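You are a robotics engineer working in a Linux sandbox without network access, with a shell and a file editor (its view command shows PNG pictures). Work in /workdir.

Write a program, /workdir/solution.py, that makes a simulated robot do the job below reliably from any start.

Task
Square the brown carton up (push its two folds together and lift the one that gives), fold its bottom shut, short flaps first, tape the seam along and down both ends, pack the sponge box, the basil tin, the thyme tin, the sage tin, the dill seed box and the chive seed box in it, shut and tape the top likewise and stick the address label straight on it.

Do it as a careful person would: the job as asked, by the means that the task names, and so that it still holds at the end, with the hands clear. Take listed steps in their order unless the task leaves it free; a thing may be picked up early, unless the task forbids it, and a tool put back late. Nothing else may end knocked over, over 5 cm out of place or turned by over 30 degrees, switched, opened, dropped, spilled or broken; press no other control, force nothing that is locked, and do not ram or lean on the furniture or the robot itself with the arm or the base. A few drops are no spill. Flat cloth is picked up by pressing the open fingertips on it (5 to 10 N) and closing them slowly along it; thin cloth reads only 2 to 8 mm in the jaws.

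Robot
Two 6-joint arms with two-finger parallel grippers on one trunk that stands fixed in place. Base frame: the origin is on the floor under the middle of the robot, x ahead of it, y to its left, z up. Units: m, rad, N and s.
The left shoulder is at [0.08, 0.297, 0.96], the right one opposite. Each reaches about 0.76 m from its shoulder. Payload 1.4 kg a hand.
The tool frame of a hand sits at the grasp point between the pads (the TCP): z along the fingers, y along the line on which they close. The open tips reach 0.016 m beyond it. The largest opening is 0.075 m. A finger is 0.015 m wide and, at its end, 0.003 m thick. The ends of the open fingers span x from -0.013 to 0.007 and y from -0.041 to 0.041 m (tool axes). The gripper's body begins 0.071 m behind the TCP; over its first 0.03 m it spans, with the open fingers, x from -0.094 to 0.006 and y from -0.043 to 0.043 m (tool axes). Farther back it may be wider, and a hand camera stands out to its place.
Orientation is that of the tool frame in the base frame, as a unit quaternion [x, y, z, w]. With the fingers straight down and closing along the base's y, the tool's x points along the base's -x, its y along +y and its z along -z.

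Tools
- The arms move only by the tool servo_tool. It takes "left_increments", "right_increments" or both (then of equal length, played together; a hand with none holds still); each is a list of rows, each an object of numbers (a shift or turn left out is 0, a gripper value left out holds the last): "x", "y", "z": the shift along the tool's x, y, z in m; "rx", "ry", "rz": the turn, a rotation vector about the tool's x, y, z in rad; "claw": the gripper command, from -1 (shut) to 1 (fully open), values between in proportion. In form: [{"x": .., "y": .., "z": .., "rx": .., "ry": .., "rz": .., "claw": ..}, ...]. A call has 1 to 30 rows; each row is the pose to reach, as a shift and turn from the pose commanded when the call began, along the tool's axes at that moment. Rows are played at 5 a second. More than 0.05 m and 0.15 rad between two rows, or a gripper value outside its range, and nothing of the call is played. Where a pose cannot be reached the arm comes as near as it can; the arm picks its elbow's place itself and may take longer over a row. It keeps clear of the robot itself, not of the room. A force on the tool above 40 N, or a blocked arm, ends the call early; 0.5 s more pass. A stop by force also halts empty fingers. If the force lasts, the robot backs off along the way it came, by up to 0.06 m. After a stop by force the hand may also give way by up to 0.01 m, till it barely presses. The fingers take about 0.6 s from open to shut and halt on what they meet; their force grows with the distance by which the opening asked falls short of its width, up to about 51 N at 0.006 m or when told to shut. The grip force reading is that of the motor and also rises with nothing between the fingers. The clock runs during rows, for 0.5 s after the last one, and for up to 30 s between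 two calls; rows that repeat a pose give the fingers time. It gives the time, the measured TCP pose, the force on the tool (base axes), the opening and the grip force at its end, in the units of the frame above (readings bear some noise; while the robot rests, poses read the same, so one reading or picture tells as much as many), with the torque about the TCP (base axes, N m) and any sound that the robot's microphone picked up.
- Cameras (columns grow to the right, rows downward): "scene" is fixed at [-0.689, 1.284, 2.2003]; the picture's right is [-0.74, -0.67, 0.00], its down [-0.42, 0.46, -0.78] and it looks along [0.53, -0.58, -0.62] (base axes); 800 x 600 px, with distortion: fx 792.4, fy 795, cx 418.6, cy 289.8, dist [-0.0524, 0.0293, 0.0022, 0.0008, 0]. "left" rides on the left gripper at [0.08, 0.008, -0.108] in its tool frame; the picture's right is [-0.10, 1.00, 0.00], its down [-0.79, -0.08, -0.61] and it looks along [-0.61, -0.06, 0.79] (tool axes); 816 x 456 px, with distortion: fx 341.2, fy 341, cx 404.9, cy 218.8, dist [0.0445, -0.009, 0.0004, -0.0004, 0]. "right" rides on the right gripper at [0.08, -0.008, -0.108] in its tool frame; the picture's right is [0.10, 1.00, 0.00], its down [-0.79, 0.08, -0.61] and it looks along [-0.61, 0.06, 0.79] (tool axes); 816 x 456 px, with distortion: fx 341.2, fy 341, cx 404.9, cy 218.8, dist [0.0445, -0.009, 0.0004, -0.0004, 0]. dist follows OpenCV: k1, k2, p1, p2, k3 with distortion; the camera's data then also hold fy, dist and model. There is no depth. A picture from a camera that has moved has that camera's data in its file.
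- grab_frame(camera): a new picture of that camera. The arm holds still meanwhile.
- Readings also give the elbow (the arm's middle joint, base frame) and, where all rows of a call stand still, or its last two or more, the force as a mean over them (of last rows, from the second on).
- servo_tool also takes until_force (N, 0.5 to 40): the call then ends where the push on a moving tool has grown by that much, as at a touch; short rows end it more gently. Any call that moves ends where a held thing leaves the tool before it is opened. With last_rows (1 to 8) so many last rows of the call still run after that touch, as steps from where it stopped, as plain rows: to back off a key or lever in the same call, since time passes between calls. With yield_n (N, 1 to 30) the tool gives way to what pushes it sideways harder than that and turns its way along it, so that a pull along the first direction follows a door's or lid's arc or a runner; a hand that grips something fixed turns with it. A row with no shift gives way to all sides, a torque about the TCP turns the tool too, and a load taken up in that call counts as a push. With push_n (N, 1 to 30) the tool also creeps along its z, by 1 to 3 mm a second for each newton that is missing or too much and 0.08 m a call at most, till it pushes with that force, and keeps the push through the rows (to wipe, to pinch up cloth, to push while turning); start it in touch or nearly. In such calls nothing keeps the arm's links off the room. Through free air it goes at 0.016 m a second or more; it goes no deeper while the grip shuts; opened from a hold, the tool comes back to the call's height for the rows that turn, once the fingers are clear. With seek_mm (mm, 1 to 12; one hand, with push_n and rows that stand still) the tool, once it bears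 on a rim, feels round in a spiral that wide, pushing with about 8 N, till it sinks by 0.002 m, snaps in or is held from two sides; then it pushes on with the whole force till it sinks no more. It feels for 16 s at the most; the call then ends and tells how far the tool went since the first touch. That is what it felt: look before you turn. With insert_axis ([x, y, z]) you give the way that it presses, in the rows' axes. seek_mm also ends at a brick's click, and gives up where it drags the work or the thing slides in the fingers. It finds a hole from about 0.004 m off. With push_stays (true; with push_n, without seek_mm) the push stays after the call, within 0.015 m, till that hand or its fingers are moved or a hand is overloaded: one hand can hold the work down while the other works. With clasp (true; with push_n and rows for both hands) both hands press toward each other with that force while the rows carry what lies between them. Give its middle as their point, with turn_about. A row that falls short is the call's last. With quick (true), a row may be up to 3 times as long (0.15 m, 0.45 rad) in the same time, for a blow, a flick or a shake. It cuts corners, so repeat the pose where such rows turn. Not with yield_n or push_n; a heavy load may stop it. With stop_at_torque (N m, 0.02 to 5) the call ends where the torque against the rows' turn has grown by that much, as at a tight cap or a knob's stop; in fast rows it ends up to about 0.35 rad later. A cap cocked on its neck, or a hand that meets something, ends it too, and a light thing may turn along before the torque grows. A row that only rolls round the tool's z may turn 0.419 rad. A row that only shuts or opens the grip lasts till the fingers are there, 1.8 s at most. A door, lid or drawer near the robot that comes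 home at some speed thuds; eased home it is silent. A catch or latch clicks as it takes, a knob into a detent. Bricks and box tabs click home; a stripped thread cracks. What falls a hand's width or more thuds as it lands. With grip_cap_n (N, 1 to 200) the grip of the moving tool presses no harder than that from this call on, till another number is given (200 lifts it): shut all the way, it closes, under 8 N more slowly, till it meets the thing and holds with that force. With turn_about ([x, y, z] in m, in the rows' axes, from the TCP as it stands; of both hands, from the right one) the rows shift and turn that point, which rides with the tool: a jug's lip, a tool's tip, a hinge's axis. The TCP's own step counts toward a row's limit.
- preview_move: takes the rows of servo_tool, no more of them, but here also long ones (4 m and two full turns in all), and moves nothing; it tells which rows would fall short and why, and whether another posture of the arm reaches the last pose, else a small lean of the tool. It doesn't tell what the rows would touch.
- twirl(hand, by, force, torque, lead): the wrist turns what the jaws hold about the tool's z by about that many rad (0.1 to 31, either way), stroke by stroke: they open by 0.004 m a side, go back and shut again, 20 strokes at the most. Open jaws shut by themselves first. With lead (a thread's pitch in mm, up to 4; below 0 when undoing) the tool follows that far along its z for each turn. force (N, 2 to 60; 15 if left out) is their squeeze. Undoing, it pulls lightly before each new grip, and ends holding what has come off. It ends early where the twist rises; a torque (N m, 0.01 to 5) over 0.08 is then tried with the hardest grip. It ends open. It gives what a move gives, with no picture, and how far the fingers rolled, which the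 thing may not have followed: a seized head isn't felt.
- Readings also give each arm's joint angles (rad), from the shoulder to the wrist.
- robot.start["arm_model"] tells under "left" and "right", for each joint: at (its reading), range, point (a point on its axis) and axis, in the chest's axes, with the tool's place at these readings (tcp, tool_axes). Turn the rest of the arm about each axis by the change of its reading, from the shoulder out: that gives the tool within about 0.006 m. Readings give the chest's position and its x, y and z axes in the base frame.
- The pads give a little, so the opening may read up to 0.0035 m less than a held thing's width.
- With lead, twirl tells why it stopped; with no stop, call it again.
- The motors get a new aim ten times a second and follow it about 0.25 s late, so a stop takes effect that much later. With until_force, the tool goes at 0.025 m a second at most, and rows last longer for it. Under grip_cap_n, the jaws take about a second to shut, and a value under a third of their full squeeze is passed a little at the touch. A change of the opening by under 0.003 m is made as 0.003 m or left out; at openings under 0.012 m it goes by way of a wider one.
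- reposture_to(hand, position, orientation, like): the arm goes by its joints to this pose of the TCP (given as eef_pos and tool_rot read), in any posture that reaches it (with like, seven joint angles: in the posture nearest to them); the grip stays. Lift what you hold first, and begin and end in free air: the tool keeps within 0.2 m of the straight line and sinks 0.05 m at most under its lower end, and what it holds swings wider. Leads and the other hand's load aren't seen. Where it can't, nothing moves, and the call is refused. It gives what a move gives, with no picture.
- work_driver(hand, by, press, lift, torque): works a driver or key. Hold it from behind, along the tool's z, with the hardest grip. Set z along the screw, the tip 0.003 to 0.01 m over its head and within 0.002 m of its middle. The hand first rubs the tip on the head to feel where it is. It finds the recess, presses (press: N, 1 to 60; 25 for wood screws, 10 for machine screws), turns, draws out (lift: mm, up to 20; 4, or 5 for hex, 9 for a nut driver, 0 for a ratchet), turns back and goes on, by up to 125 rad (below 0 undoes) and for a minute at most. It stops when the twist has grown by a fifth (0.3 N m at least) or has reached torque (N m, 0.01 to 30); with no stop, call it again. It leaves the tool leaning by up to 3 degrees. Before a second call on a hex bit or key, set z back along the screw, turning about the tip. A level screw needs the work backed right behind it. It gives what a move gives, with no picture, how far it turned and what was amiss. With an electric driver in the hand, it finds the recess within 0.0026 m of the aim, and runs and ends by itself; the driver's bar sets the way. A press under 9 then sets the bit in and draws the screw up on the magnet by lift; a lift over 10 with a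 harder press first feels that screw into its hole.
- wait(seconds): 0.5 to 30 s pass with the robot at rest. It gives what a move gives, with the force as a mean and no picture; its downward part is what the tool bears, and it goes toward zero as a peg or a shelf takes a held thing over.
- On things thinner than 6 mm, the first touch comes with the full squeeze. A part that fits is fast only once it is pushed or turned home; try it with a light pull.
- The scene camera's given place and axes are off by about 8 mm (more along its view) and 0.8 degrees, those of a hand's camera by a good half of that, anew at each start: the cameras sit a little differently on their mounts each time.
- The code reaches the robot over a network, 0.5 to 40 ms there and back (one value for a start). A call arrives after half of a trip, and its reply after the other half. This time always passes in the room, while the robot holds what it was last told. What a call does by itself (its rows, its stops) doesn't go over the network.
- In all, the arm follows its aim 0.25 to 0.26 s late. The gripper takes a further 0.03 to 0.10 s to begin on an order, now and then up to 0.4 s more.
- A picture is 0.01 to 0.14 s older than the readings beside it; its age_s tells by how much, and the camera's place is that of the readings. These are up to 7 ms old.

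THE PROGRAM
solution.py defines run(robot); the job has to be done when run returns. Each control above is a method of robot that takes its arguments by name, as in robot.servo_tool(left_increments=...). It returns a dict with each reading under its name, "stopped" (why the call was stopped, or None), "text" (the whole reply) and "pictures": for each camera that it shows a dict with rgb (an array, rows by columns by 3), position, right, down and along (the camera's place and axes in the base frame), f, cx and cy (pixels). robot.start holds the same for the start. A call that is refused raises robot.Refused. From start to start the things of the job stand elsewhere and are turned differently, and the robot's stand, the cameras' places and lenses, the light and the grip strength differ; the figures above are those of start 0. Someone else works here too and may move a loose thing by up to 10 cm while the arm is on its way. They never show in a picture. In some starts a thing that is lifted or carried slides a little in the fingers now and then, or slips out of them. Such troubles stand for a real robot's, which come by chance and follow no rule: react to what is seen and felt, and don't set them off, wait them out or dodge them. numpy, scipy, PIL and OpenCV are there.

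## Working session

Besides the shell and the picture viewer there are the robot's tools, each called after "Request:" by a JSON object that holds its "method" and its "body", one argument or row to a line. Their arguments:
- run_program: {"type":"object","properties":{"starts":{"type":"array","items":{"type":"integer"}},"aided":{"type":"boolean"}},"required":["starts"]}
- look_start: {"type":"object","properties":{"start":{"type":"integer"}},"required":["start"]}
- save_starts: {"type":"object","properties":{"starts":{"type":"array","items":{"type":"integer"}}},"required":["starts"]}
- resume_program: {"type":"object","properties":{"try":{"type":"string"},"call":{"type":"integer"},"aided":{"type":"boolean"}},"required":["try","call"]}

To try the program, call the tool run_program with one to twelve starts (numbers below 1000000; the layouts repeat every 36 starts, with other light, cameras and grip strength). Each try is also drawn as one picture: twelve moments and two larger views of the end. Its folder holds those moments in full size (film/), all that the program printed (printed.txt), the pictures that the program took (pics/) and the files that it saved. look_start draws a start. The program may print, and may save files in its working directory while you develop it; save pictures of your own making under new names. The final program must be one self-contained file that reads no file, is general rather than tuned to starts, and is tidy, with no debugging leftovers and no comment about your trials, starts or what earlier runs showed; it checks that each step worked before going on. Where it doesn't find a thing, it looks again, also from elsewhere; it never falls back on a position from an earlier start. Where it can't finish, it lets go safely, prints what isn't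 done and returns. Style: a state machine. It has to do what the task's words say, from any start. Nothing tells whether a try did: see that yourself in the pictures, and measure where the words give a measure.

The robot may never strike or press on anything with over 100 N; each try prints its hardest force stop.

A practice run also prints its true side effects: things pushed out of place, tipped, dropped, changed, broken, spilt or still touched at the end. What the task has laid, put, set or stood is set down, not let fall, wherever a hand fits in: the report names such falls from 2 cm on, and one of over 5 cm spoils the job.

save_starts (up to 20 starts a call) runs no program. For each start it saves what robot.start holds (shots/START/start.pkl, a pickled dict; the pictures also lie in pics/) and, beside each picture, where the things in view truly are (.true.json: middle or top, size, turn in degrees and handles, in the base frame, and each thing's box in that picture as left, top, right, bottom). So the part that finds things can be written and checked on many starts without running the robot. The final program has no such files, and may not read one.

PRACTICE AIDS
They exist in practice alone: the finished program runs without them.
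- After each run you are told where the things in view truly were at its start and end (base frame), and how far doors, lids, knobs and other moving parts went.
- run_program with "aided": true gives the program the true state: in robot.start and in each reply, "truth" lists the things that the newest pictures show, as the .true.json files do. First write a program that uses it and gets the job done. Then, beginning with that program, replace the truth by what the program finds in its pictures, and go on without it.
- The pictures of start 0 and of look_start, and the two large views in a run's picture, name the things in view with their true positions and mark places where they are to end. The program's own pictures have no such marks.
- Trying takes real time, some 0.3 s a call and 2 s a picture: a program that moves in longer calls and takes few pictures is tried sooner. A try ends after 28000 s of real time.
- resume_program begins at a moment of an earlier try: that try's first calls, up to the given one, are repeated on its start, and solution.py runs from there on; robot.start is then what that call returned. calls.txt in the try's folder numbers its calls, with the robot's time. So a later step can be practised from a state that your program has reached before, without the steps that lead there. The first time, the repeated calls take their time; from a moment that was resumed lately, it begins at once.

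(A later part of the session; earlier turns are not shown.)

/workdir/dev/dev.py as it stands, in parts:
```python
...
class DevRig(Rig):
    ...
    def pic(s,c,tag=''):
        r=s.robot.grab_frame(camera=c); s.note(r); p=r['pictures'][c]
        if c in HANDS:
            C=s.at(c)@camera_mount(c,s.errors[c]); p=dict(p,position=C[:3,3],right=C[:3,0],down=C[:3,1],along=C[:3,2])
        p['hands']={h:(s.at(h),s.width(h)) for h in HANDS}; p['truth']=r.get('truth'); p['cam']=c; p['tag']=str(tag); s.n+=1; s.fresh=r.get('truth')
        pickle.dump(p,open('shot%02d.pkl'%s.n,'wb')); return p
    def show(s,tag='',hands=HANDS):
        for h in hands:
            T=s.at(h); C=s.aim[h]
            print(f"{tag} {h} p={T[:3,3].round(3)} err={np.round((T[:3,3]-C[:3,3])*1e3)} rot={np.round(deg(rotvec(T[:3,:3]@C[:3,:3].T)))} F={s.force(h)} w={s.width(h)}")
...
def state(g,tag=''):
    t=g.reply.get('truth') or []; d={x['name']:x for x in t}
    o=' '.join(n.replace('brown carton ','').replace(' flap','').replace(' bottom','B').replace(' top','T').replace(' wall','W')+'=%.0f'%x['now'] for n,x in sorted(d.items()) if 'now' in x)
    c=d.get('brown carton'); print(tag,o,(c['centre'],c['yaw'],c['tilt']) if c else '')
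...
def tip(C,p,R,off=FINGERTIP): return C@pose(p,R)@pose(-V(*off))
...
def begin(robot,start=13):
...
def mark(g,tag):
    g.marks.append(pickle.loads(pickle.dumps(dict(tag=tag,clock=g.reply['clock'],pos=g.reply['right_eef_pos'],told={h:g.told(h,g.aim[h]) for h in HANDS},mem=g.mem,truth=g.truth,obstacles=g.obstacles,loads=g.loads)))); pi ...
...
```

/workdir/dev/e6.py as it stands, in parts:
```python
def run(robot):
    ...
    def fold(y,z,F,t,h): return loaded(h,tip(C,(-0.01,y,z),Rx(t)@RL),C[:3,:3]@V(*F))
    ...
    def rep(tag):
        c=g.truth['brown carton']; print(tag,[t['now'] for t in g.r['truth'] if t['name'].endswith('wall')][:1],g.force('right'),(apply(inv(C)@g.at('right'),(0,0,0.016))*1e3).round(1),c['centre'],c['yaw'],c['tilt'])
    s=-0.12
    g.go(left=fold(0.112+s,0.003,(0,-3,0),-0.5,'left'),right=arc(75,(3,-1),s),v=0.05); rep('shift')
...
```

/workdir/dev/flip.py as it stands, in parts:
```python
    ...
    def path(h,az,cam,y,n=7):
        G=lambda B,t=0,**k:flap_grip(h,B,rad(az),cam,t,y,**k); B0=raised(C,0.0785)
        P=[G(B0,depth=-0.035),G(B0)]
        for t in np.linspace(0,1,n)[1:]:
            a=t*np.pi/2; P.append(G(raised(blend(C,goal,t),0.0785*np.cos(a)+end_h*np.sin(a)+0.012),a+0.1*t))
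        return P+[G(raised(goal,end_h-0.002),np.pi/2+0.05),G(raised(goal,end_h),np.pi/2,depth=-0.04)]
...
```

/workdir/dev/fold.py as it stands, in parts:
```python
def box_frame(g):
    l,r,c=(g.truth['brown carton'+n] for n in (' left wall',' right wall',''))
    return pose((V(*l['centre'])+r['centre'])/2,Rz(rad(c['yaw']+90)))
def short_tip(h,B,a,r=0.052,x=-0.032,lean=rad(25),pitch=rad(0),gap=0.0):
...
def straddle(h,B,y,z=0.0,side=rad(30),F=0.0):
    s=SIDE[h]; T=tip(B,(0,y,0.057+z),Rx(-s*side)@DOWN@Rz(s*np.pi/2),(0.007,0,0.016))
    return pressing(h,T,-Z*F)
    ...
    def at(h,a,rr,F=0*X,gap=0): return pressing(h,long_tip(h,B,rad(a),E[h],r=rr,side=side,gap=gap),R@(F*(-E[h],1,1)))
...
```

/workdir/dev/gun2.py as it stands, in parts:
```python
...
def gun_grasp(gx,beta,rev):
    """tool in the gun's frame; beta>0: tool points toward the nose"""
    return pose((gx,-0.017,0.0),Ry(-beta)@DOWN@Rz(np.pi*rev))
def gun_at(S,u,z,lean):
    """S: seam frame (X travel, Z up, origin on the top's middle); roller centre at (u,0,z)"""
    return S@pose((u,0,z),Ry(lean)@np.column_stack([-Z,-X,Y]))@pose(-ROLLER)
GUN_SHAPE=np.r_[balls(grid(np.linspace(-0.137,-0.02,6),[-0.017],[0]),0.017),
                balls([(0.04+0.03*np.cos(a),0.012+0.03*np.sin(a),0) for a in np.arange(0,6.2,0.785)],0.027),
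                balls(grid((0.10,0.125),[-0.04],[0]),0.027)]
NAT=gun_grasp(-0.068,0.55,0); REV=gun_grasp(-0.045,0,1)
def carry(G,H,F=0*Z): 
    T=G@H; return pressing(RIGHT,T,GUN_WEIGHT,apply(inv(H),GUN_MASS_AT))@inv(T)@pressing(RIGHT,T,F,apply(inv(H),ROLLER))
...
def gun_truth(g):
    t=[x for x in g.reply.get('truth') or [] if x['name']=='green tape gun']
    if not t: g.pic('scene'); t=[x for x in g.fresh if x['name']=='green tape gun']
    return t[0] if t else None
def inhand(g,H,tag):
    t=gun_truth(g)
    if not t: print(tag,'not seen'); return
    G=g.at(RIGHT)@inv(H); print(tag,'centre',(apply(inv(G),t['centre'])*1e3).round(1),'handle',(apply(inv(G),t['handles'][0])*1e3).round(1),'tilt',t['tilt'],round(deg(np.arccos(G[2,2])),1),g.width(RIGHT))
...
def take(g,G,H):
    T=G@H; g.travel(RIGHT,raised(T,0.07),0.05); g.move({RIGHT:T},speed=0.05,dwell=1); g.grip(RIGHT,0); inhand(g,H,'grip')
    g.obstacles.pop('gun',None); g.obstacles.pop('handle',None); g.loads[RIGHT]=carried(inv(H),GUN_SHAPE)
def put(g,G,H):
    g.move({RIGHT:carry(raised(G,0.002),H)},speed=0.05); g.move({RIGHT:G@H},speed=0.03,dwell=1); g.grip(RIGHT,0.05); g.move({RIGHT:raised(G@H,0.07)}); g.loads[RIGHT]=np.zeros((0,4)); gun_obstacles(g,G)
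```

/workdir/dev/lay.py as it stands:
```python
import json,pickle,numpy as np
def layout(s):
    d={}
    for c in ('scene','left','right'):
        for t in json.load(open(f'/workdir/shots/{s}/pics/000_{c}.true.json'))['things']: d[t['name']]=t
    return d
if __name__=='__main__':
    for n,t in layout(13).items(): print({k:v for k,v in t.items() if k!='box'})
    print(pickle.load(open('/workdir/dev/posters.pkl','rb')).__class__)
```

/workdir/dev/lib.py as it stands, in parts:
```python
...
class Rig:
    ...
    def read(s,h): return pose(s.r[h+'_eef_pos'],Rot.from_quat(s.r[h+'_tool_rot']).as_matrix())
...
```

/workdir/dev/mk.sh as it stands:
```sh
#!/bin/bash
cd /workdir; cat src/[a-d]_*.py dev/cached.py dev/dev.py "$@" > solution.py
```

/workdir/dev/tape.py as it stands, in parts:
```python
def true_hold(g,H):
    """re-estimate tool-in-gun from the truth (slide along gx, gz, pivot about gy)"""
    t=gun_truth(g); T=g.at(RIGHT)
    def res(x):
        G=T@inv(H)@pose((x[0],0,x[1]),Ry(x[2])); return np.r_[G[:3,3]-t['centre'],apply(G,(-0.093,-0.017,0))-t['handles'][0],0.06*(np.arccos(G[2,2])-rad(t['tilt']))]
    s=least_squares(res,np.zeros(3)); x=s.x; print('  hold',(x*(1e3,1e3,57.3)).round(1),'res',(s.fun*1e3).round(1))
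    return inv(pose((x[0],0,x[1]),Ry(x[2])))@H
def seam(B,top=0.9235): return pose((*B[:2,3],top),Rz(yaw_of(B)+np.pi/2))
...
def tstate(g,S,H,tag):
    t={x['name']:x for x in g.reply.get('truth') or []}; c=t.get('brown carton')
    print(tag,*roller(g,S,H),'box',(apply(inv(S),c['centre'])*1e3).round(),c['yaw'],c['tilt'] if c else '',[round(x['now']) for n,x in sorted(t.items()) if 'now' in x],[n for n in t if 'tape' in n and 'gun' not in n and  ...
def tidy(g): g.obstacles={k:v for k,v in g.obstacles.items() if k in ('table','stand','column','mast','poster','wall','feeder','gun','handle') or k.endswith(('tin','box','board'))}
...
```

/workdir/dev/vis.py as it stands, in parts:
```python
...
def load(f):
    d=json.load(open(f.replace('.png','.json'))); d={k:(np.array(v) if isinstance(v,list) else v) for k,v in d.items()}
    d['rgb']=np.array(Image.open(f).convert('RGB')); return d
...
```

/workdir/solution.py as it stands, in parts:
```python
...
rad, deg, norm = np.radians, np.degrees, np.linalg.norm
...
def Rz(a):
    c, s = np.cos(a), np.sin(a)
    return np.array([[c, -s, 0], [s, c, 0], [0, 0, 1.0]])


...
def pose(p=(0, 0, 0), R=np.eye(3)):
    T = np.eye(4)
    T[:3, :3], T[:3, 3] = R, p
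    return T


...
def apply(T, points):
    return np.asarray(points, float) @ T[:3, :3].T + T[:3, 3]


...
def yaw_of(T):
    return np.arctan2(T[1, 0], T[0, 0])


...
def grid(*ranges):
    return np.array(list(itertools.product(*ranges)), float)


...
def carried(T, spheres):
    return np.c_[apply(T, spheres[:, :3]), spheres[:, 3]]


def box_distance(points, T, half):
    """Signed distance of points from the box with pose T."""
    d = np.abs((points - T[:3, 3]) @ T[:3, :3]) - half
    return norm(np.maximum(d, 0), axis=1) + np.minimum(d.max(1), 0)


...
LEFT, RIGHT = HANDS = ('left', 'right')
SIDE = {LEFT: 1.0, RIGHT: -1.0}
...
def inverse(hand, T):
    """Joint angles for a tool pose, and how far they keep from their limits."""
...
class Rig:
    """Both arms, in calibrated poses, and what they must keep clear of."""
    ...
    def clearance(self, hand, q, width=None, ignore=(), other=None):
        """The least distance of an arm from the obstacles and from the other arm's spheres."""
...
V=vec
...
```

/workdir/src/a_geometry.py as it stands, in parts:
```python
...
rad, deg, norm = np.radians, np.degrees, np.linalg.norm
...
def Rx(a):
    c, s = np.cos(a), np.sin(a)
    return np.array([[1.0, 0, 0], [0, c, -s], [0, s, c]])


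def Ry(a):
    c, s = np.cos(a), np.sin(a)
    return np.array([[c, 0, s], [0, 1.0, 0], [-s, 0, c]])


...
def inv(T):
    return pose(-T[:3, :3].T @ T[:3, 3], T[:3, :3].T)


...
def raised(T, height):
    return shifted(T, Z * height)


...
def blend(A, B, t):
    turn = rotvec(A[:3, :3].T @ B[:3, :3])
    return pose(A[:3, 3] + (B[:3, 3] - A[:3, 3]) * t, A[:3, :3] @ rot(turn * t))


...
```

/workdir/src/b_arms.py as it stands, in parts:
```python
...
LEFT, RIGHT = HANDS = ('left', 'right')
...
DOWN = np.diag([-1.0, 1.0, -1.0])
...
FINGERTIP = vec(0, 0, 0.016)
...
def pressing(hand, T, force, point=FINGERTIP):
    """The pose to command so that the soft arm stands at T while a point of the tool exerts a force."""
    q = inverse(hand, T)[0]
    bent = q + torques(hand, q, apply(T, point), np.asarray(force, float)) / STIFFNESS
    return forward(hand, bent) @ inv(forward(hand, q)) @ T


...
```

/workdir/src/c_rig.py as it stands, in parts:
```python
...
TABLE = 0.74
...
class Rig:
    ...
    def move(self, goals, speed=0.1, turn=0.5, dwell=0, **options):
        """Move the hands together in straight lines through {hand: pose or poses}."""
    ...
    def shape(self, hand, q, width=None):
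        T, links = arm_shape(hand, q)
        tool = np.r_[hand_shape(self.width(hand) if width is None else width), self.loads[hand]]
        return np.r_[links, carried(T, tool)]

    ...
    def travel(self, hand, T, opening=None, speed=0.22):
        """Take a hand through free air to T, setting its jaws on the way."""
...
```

```bash
cd /workdir; dev/mk.sh dev/flip1.py dev/fold.py dev/gun2.py dev/tape.py; cp solution.py /tmp/S.py; cat > /tmp/park.py <<'E'
import sys; sys.path[:0]=['/tmp','/workdir/dev']
from S import *
from lay import layout
class R: start={h+k:v for h in HANDS for k,v in (('_eef_pos',[0.3,0.3*SIDE[h],1]),('_tool_rot',[0,1,0,0]),('_gripper_width',0.075))}
for s in range(20):
    d=layout(s)
    if 'address label' not in d: continue
    L=d['address label']; home=pose((*L['centre'][:2],0.778),Rz(rad(L['yaw']+90)))@pose((0.005,0.137,0))
    g=Rig(R); o=g.obstacles; o['feeder']=(home@pose((0.008,-0.137,0.01)),V(0.075,0.06,0.039))
    wy=apply(home,[(-0.165,-0.203,0),(0.165,-0.203,0)])[:,1].min()-0.065; o['wall']=(pose((0.5,wy-0.2,1.2)),V(1,0.2,1))
    out=[]
    for nat in (gun_grasp(-0.068,0.55,0),gun_grasp(-0.08,0.3,0)):
      best=[]
      for x,y,yaw in grid(np.arange(-0.13,-0.04,0.02),np.arange(-0.03,0.04,0.02),rad(np.arange(40,101,10))):
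        G=home@pose((x,y,0),Rz(yaw))@pose((-0.04,-0.012,0)); sp=carried(G,GUN_SHAPE)
        m=min(inverse(RIGHT,G@H)[1] for H in (REV,nat))
        if m<0.05: continue
        c=(box_distance(sp[:,:3],*o['feeder'])-sp[:,3]).min(); hc=min(g.clearance(RIGHT,inverse(RIGHT,G@H)[0],0.045,ignore=('table',)) for H in (REV,nat))
        best.append((min(c,hc,m*0.15),c*1e3,hc*1e3,deg(m),x*1e3,y*1e3,deg(yaw)))
      out.append(np.round(max(best)[1:]) if best else None)
    print(s,home[:2,3].round(2),round(deg(yaw_of(home))),round(wy-L['centre'][1],3),*out)
E
python /tmp/park.py
```

```text
0 [ 0.54 -0.37] 3 -0.139 [  69.   49.   21. -130.   30.   50.] [  69.   47.   21. -130.   30.   50.]
2 [ 0.38 -0.31] -1 -0.134 [  50.   14.    7. -130.   30.   70.] [  50.   14.   17. -130.   30.   70.]
3 [ 0.5  -0.32] 4 -0.142 [  69.   49.   17. -130.   30.   50.] [  69.   47.   17. -130.   30.   50.]
4 [ 0.47 -0.29] 12 -0.163 [  69.   42.   24. -130.   30.   50.] [  69.   47.   26. -130.   30.   50.]
5 [ 0.56 -0.22] 5 -0.145 [  62.   30.    8. -130.   30.   60.] [  53.   23.   12. -130.   10.   60.]
6 [ 0.46 -0.24] 3 -0.139 [  62.   30.   12. -130.   30.   60.] [  62.   30.   12. -130.   30.   60.]
7 [ 0.51 -0.28] -1 -0.134 [  62.   30.   11. -130.   30.   60.] [  53.   30.   15. -130.   10.   60.]
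8 [ 0.51 -0.36] -4 -0.143 [  52.   49.   16. -130.   10.   50.] [  52.   44.   16. -130.   10.   50.]
9 [ 0.6  -0.36] -7 -0.151 [  62.   30.   12. -130.   30.   60.] [  62.   30.   12. -130.   30.   60.]
10 [ 0.51 -0.33] 1 -0.134 [  52.   41.   18. -130.   10.   50.] [  52.   44.   18. -130.   10.   50.]
11 [ 0.5  -0.29] 6 -0.147 [  69.   49.   15. -130.   30.   50.] [  69.   47.   15. -130.   30.   50.]
12 [ 0.45 -0.33] -13 -0.168 [  37.   23.   18. -130.  -10.   60.] [  37.   23.   18. -130.  -10.   60.]
13 [ 0.41 -0.31] 0 -0.131 [  53.   23.   13. -130.   10.   60.] [  53.   23.   22. -130.   10.   60.]
14 [ 0.48 -0.23] 7 -0.15 [  62.   30.   16. -130.   30.   60.] [  62.   30.   16. -130.   30.   60.]
15 [ 0.5  -0.39] 0 -0.131 [  69.   49.   24. -130.   30.   50.] [  69.   47.   24. -130.   30.   50.]
16 [ 0.53 -0.27] -10 -0.16 [  22.   30.    7. -130.  -30.   60.] [  22.   30.    7. -130.  -30.   60.]
17 [ 0.44 -0.31] 6 -0.147 [  69.   39.   24. -130.   30.   50.] [  69.   39.   24. -130.   30.   50.]
18 [ 0.39 -0.35] 9 -0.155 [ 36.  21.  17. -90.  10.  40.] [  43.   27.   13. -110.   10.   50.]
19 [ 0.41 -0.39] -9 -0.157 [  37.   21.    8. -130.  -10.   60.] [  22.   29.   13. -130.  -30.   60.]
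```

```bash
cd /workdir; cat > dev/world.py <<'E'
import sys; sys.path[:0]=['/tmp','/workdir/dev']
from S import *
from lay import layout
class R0: start={h+k:v for h in HANDS for k,v in (('_eef_pos',[0.3,0.3*SIDE[h],1]),('_tool_rot',[0,1,0,0]),('_gripper_width',0.075))}
POST=pickle.load(open('/workdir/dev/posters.pkl','rb'))
def world(s):
    d=layout(s); g=Rig(R0); o=g.obstacles
    c=d.get('brown carton',dict(centre={5:[0.5,0.19],17:[0.42,0.06]}.get(s),yaw=-90)); C=pose((*c['centre'][:2],TABLE),Rz(rad(c['yaw']+90)))
    L=d.get('address label',dict(centre=[0.45,-0.5],yaw=-90)); home=pose((*L['centre'][:2],0.778),Rz(rad(L['yaw']+90)))@pose((0.005,0.137,0))
    o['feeder']=(home@pose((0.008,-0.137,0.01)),V(0.075,0.06,0.039)); o['tape board']=(home@pose((0,-0.068,-0.0335)),V(0.165,0.135,0.0045))
    wy=apply(home,[(-0.165,-0.203,0),(0.165,-0.203,0)])[:,1].min()-0.065; o['wall']=(pose((0.5,wy-0.2,1.2)),V(1,0.2,1))
    b=d.get('goods board',dict(centre=[0.47,C[1,3]+0.27],yaw=90)); G=pose((*b['centre'][:2],0.7445),Rz(rad(b['yaw'])))
    o['goods board']=(G,V(0.095,0.135,0.0045)); o['goods']=(raised(G,0.025),V(0.088,0.115,0.022))
    p=POST[s]; o['poster']=(pose((p[0],p[1],TABLE),Rz(p[2])@Ry(rad(30)))@pose((0.1,0,0.15)),V(0.1,0.215,0.155))
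    return g,C,home
E
cat > /tmp/tp.py <<'E'
import sys; sys.path[:0]=['/workdir/dev']
from world import *
H=REV
def gpath(S): return [gun_at(S,u,z,rad(l))@H for u,z,l in ((-0.145,-0.05,0),(-0.122,0.018,0),(-0.04,0.0115,0),(0.04,0.0115,28),(0.11,0.0115,52),(0.13,0.0,52),(0.125,-0.05,52),(0.125,-0.05,30),(0.15,-0.03,30))]
def holdpose(B,top,x): return pose((*B[:2,3],top),B[:3,:3])@pose((0.062,x[0],0),Rz(x[1])@Ry(x[2])@DOWN@Rz(x[3]))@pose(-FINGERTIP)
HOLDS=grid((0.02,0.05,0.08),rad([15,35,55,75]),rad([40,52,64]),rad([60,90,120]))
foot=grid(np.linspace(-0.0785,0.0785,5),np.linspace(-0.1135,0.1135,6),[0.004])
def score(g,B,top):
    g.loads[RIGHT]=carried(inv(H),GUN_SHAPE)
    free=min(box_distance(apply(B,foot),*g.obstacles[n]).min() for n in ('tape board','goods board','poster'))
    if free<0.015: return None
    Q=[inverse(RIGHT,T) for T in gpath(seam(B,top))]; mr=min(m for q,m in Q)
    if mr<0.05: return None
    cr=min(g.clearance(RIGHT,q,0.022) for q,m in Q)
    if cr<0.01: return None
    other=np.concatenate([g.shape(RIGHT,q,0.022) for q,m in Q[2:8]]); best=(-1,)
    box=(pose((*B[:2,3],top-0.09),B[:3,:3]),V(0.0785,0.1135,0.087))
    for x in HOLDS:
        T=holdpose(B,top,x); q,m=inverse(LEFT,T)
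        if m<0.08: continue
        sp=g.shape(LEFT,q,0); far=norm(sp[:,:3]-apply(T,FINGERTIP),axis=1)
        D=cdist(sp[:,:3],other[:,:3])-sp[:,3:]-other[:,3]; D[far<0.06]+=0.02
        best=max(best,(min(D.min(),g.clearance(LEFT,q,0),m*0.25),D.min(),*x))
    ms=inverse(LEFT,straddle(LEFT,pose((*B[:2,3],top-0.054),B[:3,:3]),0.07,0.06))[1]
    return (min(best[0],mr*0.2,cr),best,mr,cr,ms) if best[0]>-1 else None
for s in map(int,sys.argv[1:]):
    g,C,home=world(s)
    for top in (0.919,0.855):
        out=[]
        for dx,dy,yaw in grid((-0.01,0.03,0.07),np.arange(-0.18,0,0.03),(35,45,55,65)):
            B=pose(C[:3,3]+(dx,dy,0),Rz(rad(yaw))); r=score(g,B,top)
            if r: out.append((r[0],B[0,3],B[1,3],yaw,r))
        out.sort(key=lambda o:-o[0])
        for o in out[:2]: print(s,top,C[:2,3],'score',round(o[0]*1e3),np.round(o[1:4],2),'hold',(np.array(o[4][1][1:])*(1e3,1e3,57.3,57.3,57.3)).round(),'mr',round(deg(o[4][2])),'cr',round(o[4][3]*1e3),'straddle',round(deg(o[4][4])))
        if not out: print(s,top,'none')
E
(python /tmp/tp.py 13 14 5 15 18 > /tmp/o1 &) ; time python /tmp/tp.py 9 3 7 2 19; sleep 3; cat /tmp/o1
```

```text
9 0.919 [0.512 0.008] score 64 [ 0.5  -0.02 65.  ] hold [64. 80. 15. 64. 90.] mr 25 cr 74 straddle 29
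9 0.919 [0.512 0.008] score 64 [ 0.5  -0.05 65.  ] hold [64. 80. 15. 64. 90.] mr 20 cr 75 straddle 20
9 0.855 [0.512 0.008] score 41 [ 0.54 -0.02 55.  ] hold [ 44.  80.  35.  64. 120.] mr 13 cr 41 straddle 34
9 0.855 [0.512 0.008] score 36 [ 0.54 -0.11 45.  ] hold [ 39.  80.  55.  64. 120.] mr 10 cr 44 straddle 6
3 0.919 [0.525 0.048] score 64 [ 0.52 -0.04 65.  ] hold [64. 80. 15. 64. 90.] mr 20 cr 71 straddle 18
3 0.919 [0.525 0.048] score 63 [ 0.52 -0.01 65.  ] hold [64. 80. 15. 52. 90.] mr 18 cr 70 straddle 27
3 0.855 [0.525 0.048] score 42 [ 0.56 -0.01 55.  ] hold [ 42.  80.  55.  64. 120.] mr 15 cr 47 straddle 31
3 0.855 [0.525 0.048] score 42 [ 0.56 -0.04 55.  ] hold [53. 80. 35. 64. 90.] mr 12 cr 46 straddle 23
7 0.919 [0.489 0.098] score 31 [ 0.48  0.07 65.  ] hold [ 42.  80.  55.  64. 120.] mr 27 cr 31 straddle 39
7 0.919 [0.489 0.098] score 31 [ 0.48  0.01 55.  ] hold [ 40.  80.  55.  64. 120.] mr 30 cr 31 straddle 37
7 0.855 [0.489 0.098] score 19 [ 0.48  0.01 45.  ] hold [ 25.  80.  55.  52. 120.] mr 22 cr 19 straddle 51
7 0.855 [0.489 0.098] score 15 [ 0.48  0.04 45.  ] hold [ 15.  80.  55.  52. 120.] mr 26 cr 21 straddle 51
2 0.919 [0.407 0.046] score 64 [ 0.44 -0.07 55.  ] hold [64. 80. 15. 64. 90.] mr 22 cr 69 straddle 34
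2 0.919 [0.407 0.046] score 62 [ 0.44 -0.04 55.  ] hold [ 62.  80.  35.  64. 120.] mr 27 cr 71 straddle 37
2 0.855 [0.407 0.046] score 32 [ 0.44 -0.07 45.  ] hold [ 42.  80.  55.  64. 120.] mr 10 cr 32 straddle 50
2 0.855 [0.407 0.046] score 32 [ 0.44 -0.04 45.  ] hold [ 42.  80.  55.  64. 120.] mr 14 cr 32 straddle 52
19 0.919 [ 0.444 -0.004] score 62 [ 0.43 -0.12 45.  ] hold [ 62.  80.  35.  64. 120.] mr 24 cr 72 straddle 22
19 0.919 [ 0.444 -0.004] score 62 [ 0.43 -0.15 45.  ] hold [ 62.  80.  35.  64. 120.] mr 18 cr 72 straddle 11
19 0.855 [ 0.444 -0.004] score 32 [ 0.43 -0.12 35.  ] hold [ 36.  80.  55.  64. 120.] mr 11 cr 32 straddle 41
19 0.855 [ 0.444 -0.004] score 31 [ 0.43 -0.06 45.  ] hold [ 42.  80.  55.  64. 120.] mr 11 cr 31 straddle 51
real	0m43.812s
user	0m36.803s
sys	0m6.149s
```

```bash
sleep 5; cat /tmp/o1
```

```text
(no output)
```

```bash
sleep 10; cat /tmp/o1; pgrep -f tp.py
```

```text
13 0.919 [0.397 0.074] score 64 [ 0.43 -0.02 65.  ] hold [64. 80. 15. 64. 90.] mr 22 cr 65 straddle 37
13 0.919 [0.397 0.074] score 64 [ 0.43  0.01 65.  ] hold [64. 80. 15. 64. 90.] mr 27 cr 65 straddle 38
13 0.855 [0.397 0.074] score 32 [ 0.47 -0.08 45.  ] hold [ 42.  80.  55.  64. 120.] mr 11 cr 32 straddle 47
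13 0.855 [0.397 0.074] score 32 [ 0.47 -0.02 45.  ] hold [ 33.  80.  55.  64. 120.] mr 18 cr 32 straddle 51
14 0.919 [0.479 0.179] score 64 [ 0.47 -0.   65.  ] hold [64. 80. 15. 64. 90.] mr 26 cr 81 straddle 36
14 0.919 [0.479 0.179] score 64 [ 0.51 -0.   65.  ] hold [64. 80. 15. 52. 90.] mr 20 cr 71 straddle 33
14 0.855 [0.479 0.179] score 42 [ 0.55 -0.   55.  ] hold [ 42.  80.  55.  64. 120.] mr 16 cr 45 straddle 37
14 0.855 [0.479 0.179] score 38 [ 0.55  0.03 55.  ] hold [ 38.  80.  55.  64. 120.] mr 20 cr 38 straddle 44
5 0.919 [0.5  0.19] score 64 [ 0.49  0.01 65.  ] hold [64. 80. 15. 64. 90.] mr 27 cr 76 straddle 36
5 0.919 [0.5  0.19] score 56 [ 0.49  0.04 65.  ] hold [56. 80. 35. 64. 90.] mr 26 cr 75 straddle 38
5 0.855 [0.5  0.19] score 39 [ 0.57  0.01 55.  ] hold [ 39.  80.  55.  64. 120.] mr 19 cr 54 straddle 30
5 0.855 [0.5  0.19] score 39 [ 0.53  0.04 55.  ] hold [ 39.  80.  55.  64. 120.] mr 20 cr 39 straddle 49
15 0.919 [ 0.483 -0.041] score 62 [ 0.47 -0.1  55.  ] hold [ 62.  80.  35.  64. 120.] mr 19 cr 89 straddle 16
15 0.919 [ 0.483 -0.041] score 62 [ 0.47 -0.16 45.  ] hold [ 62.  80.  35.  64. 120.] mr 19 cr 94 straddle -4
15 0.855 [ 0.483 -0.041] score 35 [ 0.51 -0.07 45.  ] hold [ 38.  80.  55.  64. 120.] mr 13 cr 35 straddle 31
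15 0.855 [ 0.483 -0.041] score 35 [ 0.51 -0.1  45.  ] hold [ 42.  80.  55.  64. 120.] mr 10 cr 35 straddle 21
18 0.919 [ 0.374 -0.009] score 64 [ 0.44 -0.07 55.  ] hold [64. 80. 15. 64. 90.] mr 24 cr 75 straddle 34
18 0.919 [ 0.374 -0.009] score 62 [ 0.44 -0.04 65.  ] hold [64. 80. 15. 64. 90.] mr 18 cr 71 straddle 35
18 0.855 [ 0.374 -0.009] score 32 [ 0.44 -0.07 45.  ] hold [ 42.  80.  55.  64. 120.] mr 11 cr 32 straddle 50
18 0.855 [ 0.374 -0.009] score 32 [ 0.44 -0.04 45.  ] hold [ 42.  80.  55.  64. 120.] mr 15 cr 32 straddle 51
```

```bash
cd /workdir
cat > dev/e17.py <<'E'
END,WALL=0.1135,0.0785
def crease(g): return box_frame(g)@pose((0,0,0.05))
def end_tips(B,gap=0.0,force=0.0,depth=0.045):
    return {h:pressing(h,tip(B,(0,s*(END+0.003+gap),-depth),Rx(-s*rad(38))@DOWN),B[:3,1]*-s*force) for h,s in SIDE.items()}
def shove(g,B,goal):
    for h,T in end_tips(B,0.025).items(): g.travel(h,T,0)
    g.move(end_tips(B,0,3),speed=0.04,dwell=1); state(g,'pinch')
    P=[end_tips(blend(B,goal,t),0,3) for t in np.linspace(0,1,6)[1:]]
    g.move({h:[p[h] for p in P] for h in HANDS},speed=0.06,turn=0.3,dwell=2); state(g,'moved')
    g.move(end_tips(goal,0.025),speed=0.05); state(g,'off')
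def parked(home,yaw=rad(60)): return home@pose((-0.12,0.015,0),Rz(yaw))@pose((-0.04,-0.012,0))
def corner(B,F=0.0,gap=0.0):
    T=B@pose((0.062,0.08,0.004+0.006+gap),Rz(rad(55))@Ry(rad(64))@DOWN@Rz(rad(120)))@pose(-FINGERTIP)
    return pressing(LEFT,T,-Z*F)
def run(robot):
    g=begin(robot); tidy(g); B=crease(g); home=pose((0.407,-0.313,0.778)); print(B[:3,3],deg(yaw_of(B)))
    g.obstacles['carton']=(raised(B,-0.06),V(0.08,0.115,0.116))
    g.travel(LEFT,pose((0.33,0.25,0.98),DOWN),0)
    goal=pose((0.44,-0.04,B[2,3]),Rz(rad(50))); g.obstacles['carton']=(raised(B,-0.09),V(0.08,0.115,0.09)); g.obstacles['flaps']=(raised(B,0.025),V(0.06,0.113,0.027))
    shove(g,B,goal); B=crease(g); print(B[:3,3],deg(yaw_of(B)))
    g.obstacles['carton']=(raised(B,-0.09),V(0.08,0.115,0.09)); g.obstacles['flaps']=(raised(B,0.025),V(0.06,0.113,0.027))
    P=parked(home)
    take(g,home,NAT); g.move({RIGHT:carry(raised(home,0.03),NAT)},speed=0.06); inhand(g,NAT,'up')
    g.move({RIGHT:[carry(raised(blend(home,P,t),0.03),NAT) for t in (0.25,0.5,0.75,1)]},speed=0.08); inhand(g,NAT,'over'); put(g,P,NAT); t=gun_truth(g); print(P[:3,3],deg(yaw_of(P)),t)
    g.pic('scene'); mark(g,'parked')
    P=pose(t['centre'],Rz(rad(t['yaw'])))
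    take(g,P,REV); g.move({RIGHT:carry(raised(P,0.06),REV)},speed=0.08); inhand(g,REV,'up')
    S=seam(B,0.919)
    g.travel(RIGHT,carry(gun_at(S,-0.16,-0.03,0),REV),speed=0.15); inhand(g,REV,'ready'); g.show('',[RIGHT])
    g.mem['H']=true_hold(g,REV); Bc=box_frame(g)
    g.travel(LEFT,straddle(LEFT,Bc,0.07,0.06),0.055); g.move({LEFT:straddle(LEFT,Bc,0.07,0.01)},speed=0.05); g.move({LEFT:straddle(LEFT,Bc,0.07,0,F=16)},speed=0.05,dwell=2); state(g,'straddle')
    g.pic('scene'); mark(g,'ready')
E
dev/mk.sh dev/flip1.py dev/fold.py dev/gun2.py dev/tape.py dev/e17.py; python dev/fake.py 048_start13 long 2>&1 | tail -30 | cut -c1-200
```

```text
 resumed 048 long
[ 0.438 -0.003  0.916] 12.0
pinch backB=53 backT=0 backW=93 frontB=52 frontT=2 leftB=89 leftT=0 leftW=87 rightB=91 rightT=-0 rightW=87 ([0.366, -0.017, 0.866], -78.0, 90)
  limit right -0.97
moved backB=53 backT=0 backW=93 frontB=52 frontT=2 leftB=89 leftT=0 leftW=87 rightB=91 rightT=-0 rightW=87 ([0.366, -0.017, 0.866], -78.0, 90)
  limit right -1.12
off backB=53 backT=0 backW=93 frontB=52 frontT=2 leftB=89 leftT=0 leftW=87 rightB=91 rightT=-0 rightW=87 ([0.366, -0.017, 0.866], -78.0, 90)
[ 0.438 -0.003  0.916] 12.0
grip centre [-1. -0.  0.] handle [-94. -17.   0.] tilt 0 0.0 0.0
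up centre [-16.1  -0.  -39.3] handle [-109.   -16.8  -34.1] tilt 0 3.2 0.0
over centre [ 78.7 -99.  -38.4] handle [ 17.  -27.3 -36.2] tilt 0 2.4 0.0
[ 0.2774 -0.3386  0.778 ] 59.99999999999999 {'name': 'green tape gun', 'centre': [0.406, -0.313, 0.778], 'size': [0.307, 0.125, 0.058], 'yaw': 0.0, 'tilt': 0, 'foot_top_z': [0.749, 0.807], 'handles': 
MARK parked 183.3
  limit right -0.98
grip centre [ -5.7 -31.8 -12. ] handle [-89.1  11.1  -0.3] tilt 0 24.0 0.0
  limit right -0.98
up centre [-33.  -45.1 -69.9] handle [-115.6   -1.2  -56.2] tilt 0 24.7 0.0
ready centre [263.1  86.8 120.7] handle [256.2  84.1 214.9] tilt 0 94.1 0.0
 right p=[ 0.481 -0.191  1.094] err=[-0.  0. -0.] rot=[-0. -0. -0.] F=[0 0 0] w=0.0
  hold [298.8 192.9 -32.7] res [-86.   70.5 -40.8  47.  113.3  40.9  64.3]
straddle backB=53 backT=0 backW=93 frontB=52 frontT=2 leftB=89 leftT=0 leftW=87 rightB=91 rightT=-0 rightW=87 ([0.366, -0.017, 0.866], -78.0, 90)
MARK ready 217.10000000000002
clock 217.10000000000002 cpu 1.5555458068847656
```

```bash
cd /workdir; sed -i 's/depth=0.045):/depth=0.022):/; s/Rx(-s\*rad(38))@DOWN),B\[:3,1\]/Ry(-0.2)@Rx(-s*rad(15))@DOWN),B[:3,1]/' dev/e17.py
python - <<'E'
s=open('/workdir/dev/e17.py').read()
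s=s.replace("for h,T in end_tips(B,0.025).items(): g.travel(h,T,0)","for h,T in end_tips(B,0.025,depth=-0.01).items(): g.travel(h,T,0)\n    g.move(end_tips(B,0.015))")
s=s.replace("g.move(end_tips(goal,0.025),speed=0.05)","g.move(end_tips(goal,0.015),speed=0.05); g.move(end_tips(goal,0.025,depth=-0.02))")
open('/workdir/dev/e17.py','w').write(s)
E
dev/mk.sh dev/flip1.py dev/fold.py dev/gun2.py dev/tape.py dev/e17.py; python dev/fake.py 048_start13 long 2>&1 | grep -n -i "limit\|error\|MARK\|FAKE\|Trouble" | cut -c1-200
```

```text
4:  limit right -0.21
6:  limit right -0.3
7:  limit right -0.51
14:MARK parked 184.30000000000004
15:  limit right -0.98
17:  limit right -0.98
23:MARK ready 217.30000000000004
```

```bash
cd /workdir; sed -i 's/Ry(-0.2)@Rx(-s\*rad(15))/Ry(-0.4+0.3*s)@Rx(-s*rad(15))/' dev/e17.py
dev/mk.sh dev/flip1.py dev/fold.py dev/gun2.py dev/tape.py dev/e17.py; python dev/fake.py 048_start13 long 2>&1 | grep -n -i "limit\|error\|MARK\|FAKE\|Trouble" | cut -c1-200
```

```text
11:MARK parked 184.30000000000004
12:  limit right -0.98
14:  limit right -0.98
20:MARK ready 217.30000000000004
```

Request:
{"method": "resume_program", "body": {
  "try": "048_start13",
  "call": 63,
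  "aided": true
}}

```text
start 13: the program ran to its end; ended at 222 s after 29 calls; force stops 0; side effects: pa gun is still touched; carton back bottom is still touched; carton front bottom is still touched; picture: runs/058_start13/film.png
truly, at the start (base frame, m): brown carton middle [0.397, 0.074, 0.742], turned -80.0 degrees; sponge box middle [0.458, 0.271, 0.77], turned 175.0 degrees; brown carton inside top [0.353, 0.067, 0.818], turned -80.0 degrees; basil tin middle [0.385, 0.453, 0.765], turned 164.0 degrees; thyme tin middle [0.373, 0.366, 0.765], turned 172.0 degrees; sage tin middle [0.361, 0.279, 0.765], turned -180.0 degrees; dill seed box middle [0.482, 0.442, 0.761], turned 169.0 degrees; chive seed box middle [0.471, 0.36, 0.761], turned 172.0 degrees; address label middle [0.402, -0.449, 0.824], turned -90.0 degrees; brown carton front bottom flap middle [0.309, 0.059, 0.742], turned to 0.0 degrees (shut 90.0, open 0.0); brown carton left bottom flap middle [0.307, 0.094, 0.748], turned to 0.0 degrees (shut 90.0, open 0.0); brown carton back bottom flap middle [0.334, -0.089, 0.751], turned to 0.0 degrees (shut 90.0, open 0.0); goods board middle [0.423, 0.359, 0.744], turned 172.0 degrees; brown carton left wall middle [0.391, 0.109, 0.748], turned to 2.0 degrees (shut 90.0, open 0.0); brown carton back wall middle [0.422, -0.074, 0.751], turned to 178.0 degrees (shut 90.0, open 0.0); brown carton left top flap middle [0.474, 0.123, 0.748], turned to 0.0 degrees (shut 90.0, open 0.0)
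truly, at the end (base frame, m): brown carton middle [0.395, -0.094, 0.869], turned -38.0 degrees; sponge box middle [0.458, 0.272, 0.77], turned 175.0 degrees; brown carton inside top [0.441, -0.033, 0.914], turned -38.0 degrees; basil tin middle [0.385, 0.453, 0.765], turned 164.0 degrees; thyme tin middle [0.373, 0.366, 0.765], turned 172.0 degrees; dill seed box middle [0.482, 0.442, 0.761], turned 170.0 degrees; chive seed box middle [0.471, 0.361, 0.761], turned 172.0 degrees; address label middle [0.402, -0.449, 0.824], turned -90.0 degrees; brown carton left bottom flap middle [0.385, 0.009, 0.914], turned to 90.0 degrees (shut 90.0, open 0.0); green tape gun middle [0.63, -0.138, 1.033], turned 123.0 degrees; brown carton front bottom flap middle [0.417, -0.063, 0.919], turned to 90.3 degrees (shut 90.0, open 0.0); brown carton left wall middle [0.357, 0.033, 0.866], turned to 87.4 degrees (shut 90.0, open 0.0); brown carton back bottom flap middle [0.47, -0.006, 0.92], turned to 89.5 degrees (shut 90.0, open 0.0); brown carton back wall middle [0.494, 0.023, 0.869], turned to 92.6 degrees (shut 90.0, open 0.0); brown carton right bottom flap middle [0.503, -0.079, 0.917], turned to 91.0 degrees (shut 90.0, open 0.0); brown carton front top flap middle [0.397, -0.095, 0.78], turned to 1.2 degrees (shut 90.0, open 0.0)
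truly, parts that move: brown carton front bottom flap turns from 90 (shut) to 0 (open) degrees: 0 at the start, 0 to 90.3 on the way, 90.3 at the end; brown carton left bottom flap turns from 90 (shut) to 0 (open) degrees: 0 at the start, 0 to 90 on the way, 90 at the end; brown carton back bottom flap turns from 90 (shut) to 0 (open) degrees: 0 at the start, 0 to 89.5 on the way, 89.5 at the end; brown carton left wall turns from 90 (shut) to 0 (open) degrees: 2 at the start, 2 to 87.4 on the way, 87.4 at the end; brown carton back wall turns from 90 (shut) to 0 (open) degrees: 178 at the start, 92.6 to 178 on the way, 92.6 at the end; brown carton left top flap turns from 90 (shut) to 0 (open) degrees: 0 at the start, 0 to 0 on the way, 0 at the end; brown carton right bottom flap turns from 90 (shut) to 0 (open) degrees: 91 at the start, 91 to 91 on the way, 91 at the end; brown carton right wall turns from 90 (shut) to 0 (open) degrees: 87.4 at the start, 87.4 to 87.4 on the way, 87.4 at the end
 resumed 048 long
[ 0.438 -0.003  0.916] 12.0
pinch backB=53 backT=0 backW=93 frontB=52 frontT=2 leftB=89 rightB=91 rightT=-0 rightW=87 ([0.366, -0.017, 0.866], -77.0, 90)
moved backB=53 backT=0 backW=93 frontB=52 frontT=1 leftB=89 rightB=91 rightT=-0 rightW=87 ([0.392, -0.097, 0.867], -40.0, 90)
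off backB=53 backT=0 backW=93 frontB=52 frontT=1 leftB=89 rightB=91 rightT=-0 rightW=87 ([0.391, -0.096, 0.866], -40.0, 90)
[ 0.4695 -0.002   0.916 ] 50.0
grip centre [2.1 1.  1.8] handle [-91.  -14.8   1.4] tilt 0 0.2 0.0219
up centre [0.7 0.8 0.5] handle [-92.4 -15.9   1.1] tilt 1 0.3 0.0219
over centre [ 2.3 -1.4 -0.1] handle [-91.3 -17.4   0.2] tilt 1 0.4 0.0219
[ 0.2774 -0.3386  0.778 ] 59.99999999999999 {'name': 'green tape gun', 'centre': [0.279, -0.337, 0.778], 'size': [0.307, 0.125, 0.058], 'yaw': 59.0, 'tilt': 0, 'foot_top_z': [0.749, 0.807], 'handles': [[0.245, -0.426, 0.778]]}
MARK parked 186.2
grip centre [-0.3 -0.7 -1.2] handle [-94.2 -17.   -0.7] tilt 0 0.3 0.0219
up centre [-2.2 -1.3 -1.6] handle [-96.  -17.9  -0.7] tilt 1 0.5 0.0219
ready centre [-6.6  1.7 -1.1] handle [-99.4 -14.9   0.2] tilt 90 89.4 0.0219
 right p=[ 0.616 -0.127  1.073] err=[ -4.  -1. -18.] rot=[-0.  5. -0.] F=[ 2.7  0.9 -2. ] w=0.0219
  hold [-6.5 -1.   0.7] res [-1.3  1.1 -0.1 -1.6  1.4  0.1  0.1]
straddle backB=90 backW=93 frontB=90 frontT=1 leftB=90 leftW=87 rightB=91 ([0.395, -0.094, 0.869], -38.0, 90)
MARK ready 221.9
```

```bash
cd /workdir; cat > dev/call.sh <<'E'
#!/bin/bash
# dev/call.sh RUN -> marks with call numbers
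python - "$1" <<'P'
import sys,glob,pickle,re
r=sorted(glob.glob(f'/workdir/runs/{sys.argv[1]}*'))[-1]; L=open(r+'/calls.txt').read().splitlines()
for m in pickle.load(open(r+'/marks.pkl','rb')):
    print(m['tag'],m['clock'],[l[:60] for l in L if any(abs(float(x)-m['clock'])<0.11 for x in re.findall(r'\d+\.\d+',l)[:1])])
P
E
chmod +x dev/call.sh; dev/call.sh 058; head -3 runs/058_start13/calls.txt
python - <<'E'
s=open('/workdir/dev/fold.py').read()
s=s.replace("""    l,r,c=(g.truth['brown carton'+n] for n in (' left wall',' right wall',''))
    return pose((V(*l['centre'])+r['centre'])/2,Rz(rad(c['yaw']+90)))""","""    c=g.truth['brown carton']
    return pose(c['centre'],Rz(rad(c['yaw']+90)))@pose((0.0762,0.003,0))""")
open('/workdir/dev/fold.py','w').write(s)
E
```

```text
parked 186.2 ['80 186.2 s servo_tool', '81 186.2 s grab_frame']
ready 221.9 ['91 221.9 s servo_tool', '92 221.9 s grab_frame']
1 2.6 s servo_tool
2 4.6 s servo_tool
3 6.4 s servo_tool
```

```bash
cd /workdir; sed '/^def run/,$d' dev/e17.py > dev/shove.py; cat > dev/e18.py <<'E'
def run(robot):
    g=begin(robot); B=crease(g); home=pose((0.407,-0.313,0.778)); print(B[:3,3],deg(yaw_of(B)))
    g.obstacles['carton']=(raised(B,-0.09),V(0.08,0.115,0.09)); g.obstacles['flaps']=(raised(B,0.025),V(0.06,0.113,0.027))
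    P=parked(home)
    take(g,P,REV); g.move({RIGHT:carry(raised(P,0.06),REV)},speed=0.08)
    S=seam(B,0.919)
    g.travel(RIGHT,carry(gun_at(S,-0.16,-0.04,0),REV),speed=0.15); inhand(g,REV,'ready')
    H=g.mem['H']=true_hold(g,REV); Bc=box_frame(g)
    g.travel(LEFT,straddle(LEFT,Bc,0.07,0.06),0.055); g.move({LEFT:straddle(LEFT,Bc,0.07,0.01)},speed=0.05); g.move({LEFT:straddle(LEFT,Bc,0.07,0,F=16)},speed=0.05,dwell=2); state(g,'straddle')
    B=crease(g); S=seam(B,0.919)
    def gun(u,z,lean=0,F=(0,0,0)): return carry(gun_at(S,u,z,rad(lean)),H,S[:3,:3]@F)
    g.move({RIGHT:[gun(-0.145,-0.048),gun(-0.125,-0.048,0,(3.5,0,0))]},speed=0.03,dwell=2); tstate(g,S,H,'wall')
    g.move({RIGHT:[gun(-0.125,-0.005,0,(3.5,0,0)),gun(-0.128,0.008),gun(-0.122,0.018),gun(-0.10,0.018),gun(-0.095,0.0115,0,(0,0,-5))]},speed=0.03,dwell=1); tstate(g,S,H,'top')
    g.move({RIGHT:gun(-0.04,0.0115,0,(0,0,-5))},speed=0.03,dwell=1); tstate(g,S,H,'top2')
    g.move({LEFT:straddle(LEFT,Bc,0.07,0.06)},speed=0.06); tstate(g,S,H,'off'); g.obstacles.pop('flaps')
    g.travel(LEFT,corner(B,gap=0.025),0); g.move({LEFT:corner(B,2)},speed=0.05); g.show('touch',[LEFT]);  g.move({LEFT:corner(B,18)},speed=0.06,dwell=2); g.show('hold',[LEFT]); print((apply(inv(B)@g.at(LEFT),FINGERTIP)*1e3).round()); tstate(g,S,H,'held')
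    g.pic('scene'); mark(g,'corner')
    g.move({RIGHT:[gun(0.03,0.0115,26,(0,0,-5)),gun(0.105,0.0115,52,(0,0,-5))]},speed=0.05,turn=0.3,dwell=1); tstate(g,S,H,'end')
    g.move({RIGHT:[gun(0.115,0.016,52),gun(0.13,0.012,52),gun(0.132,-0.008,52),gun(0.125,-0.012,52,(-3.5,0,0))]},speed=0.03,dwell=1); tstate(g,S,H,'wall2')
    g.move({RIGHT:gun(0.125,-0.052,52,(-3.5,0,0))},speed=0.03,dwell=1); tstate(g,S,H,'down'); g.pic('scene'); mark(g,'down')
    for l in (42,35,28):
        g.move({RIGHT:gun(0.125,-0.052,l,(-4,0,0))},speed=0.04,turn=0.25,dwell=2); tstate(g,S,H,l)
    g.move({RIGHT:[gun(0.145,-0.052,34),gun(0.17,-0.04,34)]},speed=0.04,dwell=1); tstate(g,S,H,'away'); g.pic('scene'); mark(g,'cut')
E
dev/mk.sh dev/flip1.py dev/fold.py dev/gun2.py dev/tape.py dev/shove.py dev/e18.py; python dev/fake.py 058_start13 parked 2>&1 | grep -n -i "limit\|error\|MARK\|FAKE\|Trouble" | cut -c1-200
```

```text
7:  limit right -0.92
8:  FAKE: row too long right 0.005 0.364
9:  FAKE: row too long right 0.005 0.215
11:  limit right -1.32
12:  FAKE: row too long right 0.005 0.242
13:  FAKE: row too long right 0.005 0.226
14:  FAKE: row too long right 0.005 0.294
15:  FAKE: row too long right 0.004 0.281
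16:  FAKE: row too long right 0.005 0.2
18:  limit right -1.05
19:  FAKE: row too long right 0.003 0.267
26:MARK corner 256.6
27:  limit right -0.84
29:  limit right -0.97
31:  limit right -0.64
33:MARK down 281.09999999999997
34:  limit right -0.54
36:  limit right -0.49
38:  limit right -0.44
40:  limit right -0.78
42:MARK cut 294.9
```

```bash
cd /workdir; sed -i 's/    return inv(pose((x\[0\],0,x\[1\]),Ry(x\[2\])))@H/    return H if norm(s.fun)>0.02 else inv(pose((x[0],0,x[1]),Ry(x[2])))@H/' dev/tape.py
dev/mk.sh dev/flip1.py dev/fold.py dev/gun2.py dev/tape.py dev/shove.py dev/e18.py; python dev/fake.py 058_start13 parked 2>&1 | grep -n -i "limit\|error\|MARK\|FAKE\|Trouble" | cut -c1-200
```

```text
15:MARK corner 235.89999999999998
19:MARK down 249.49999999999997
24:MARK cut 257.69999999999993
```

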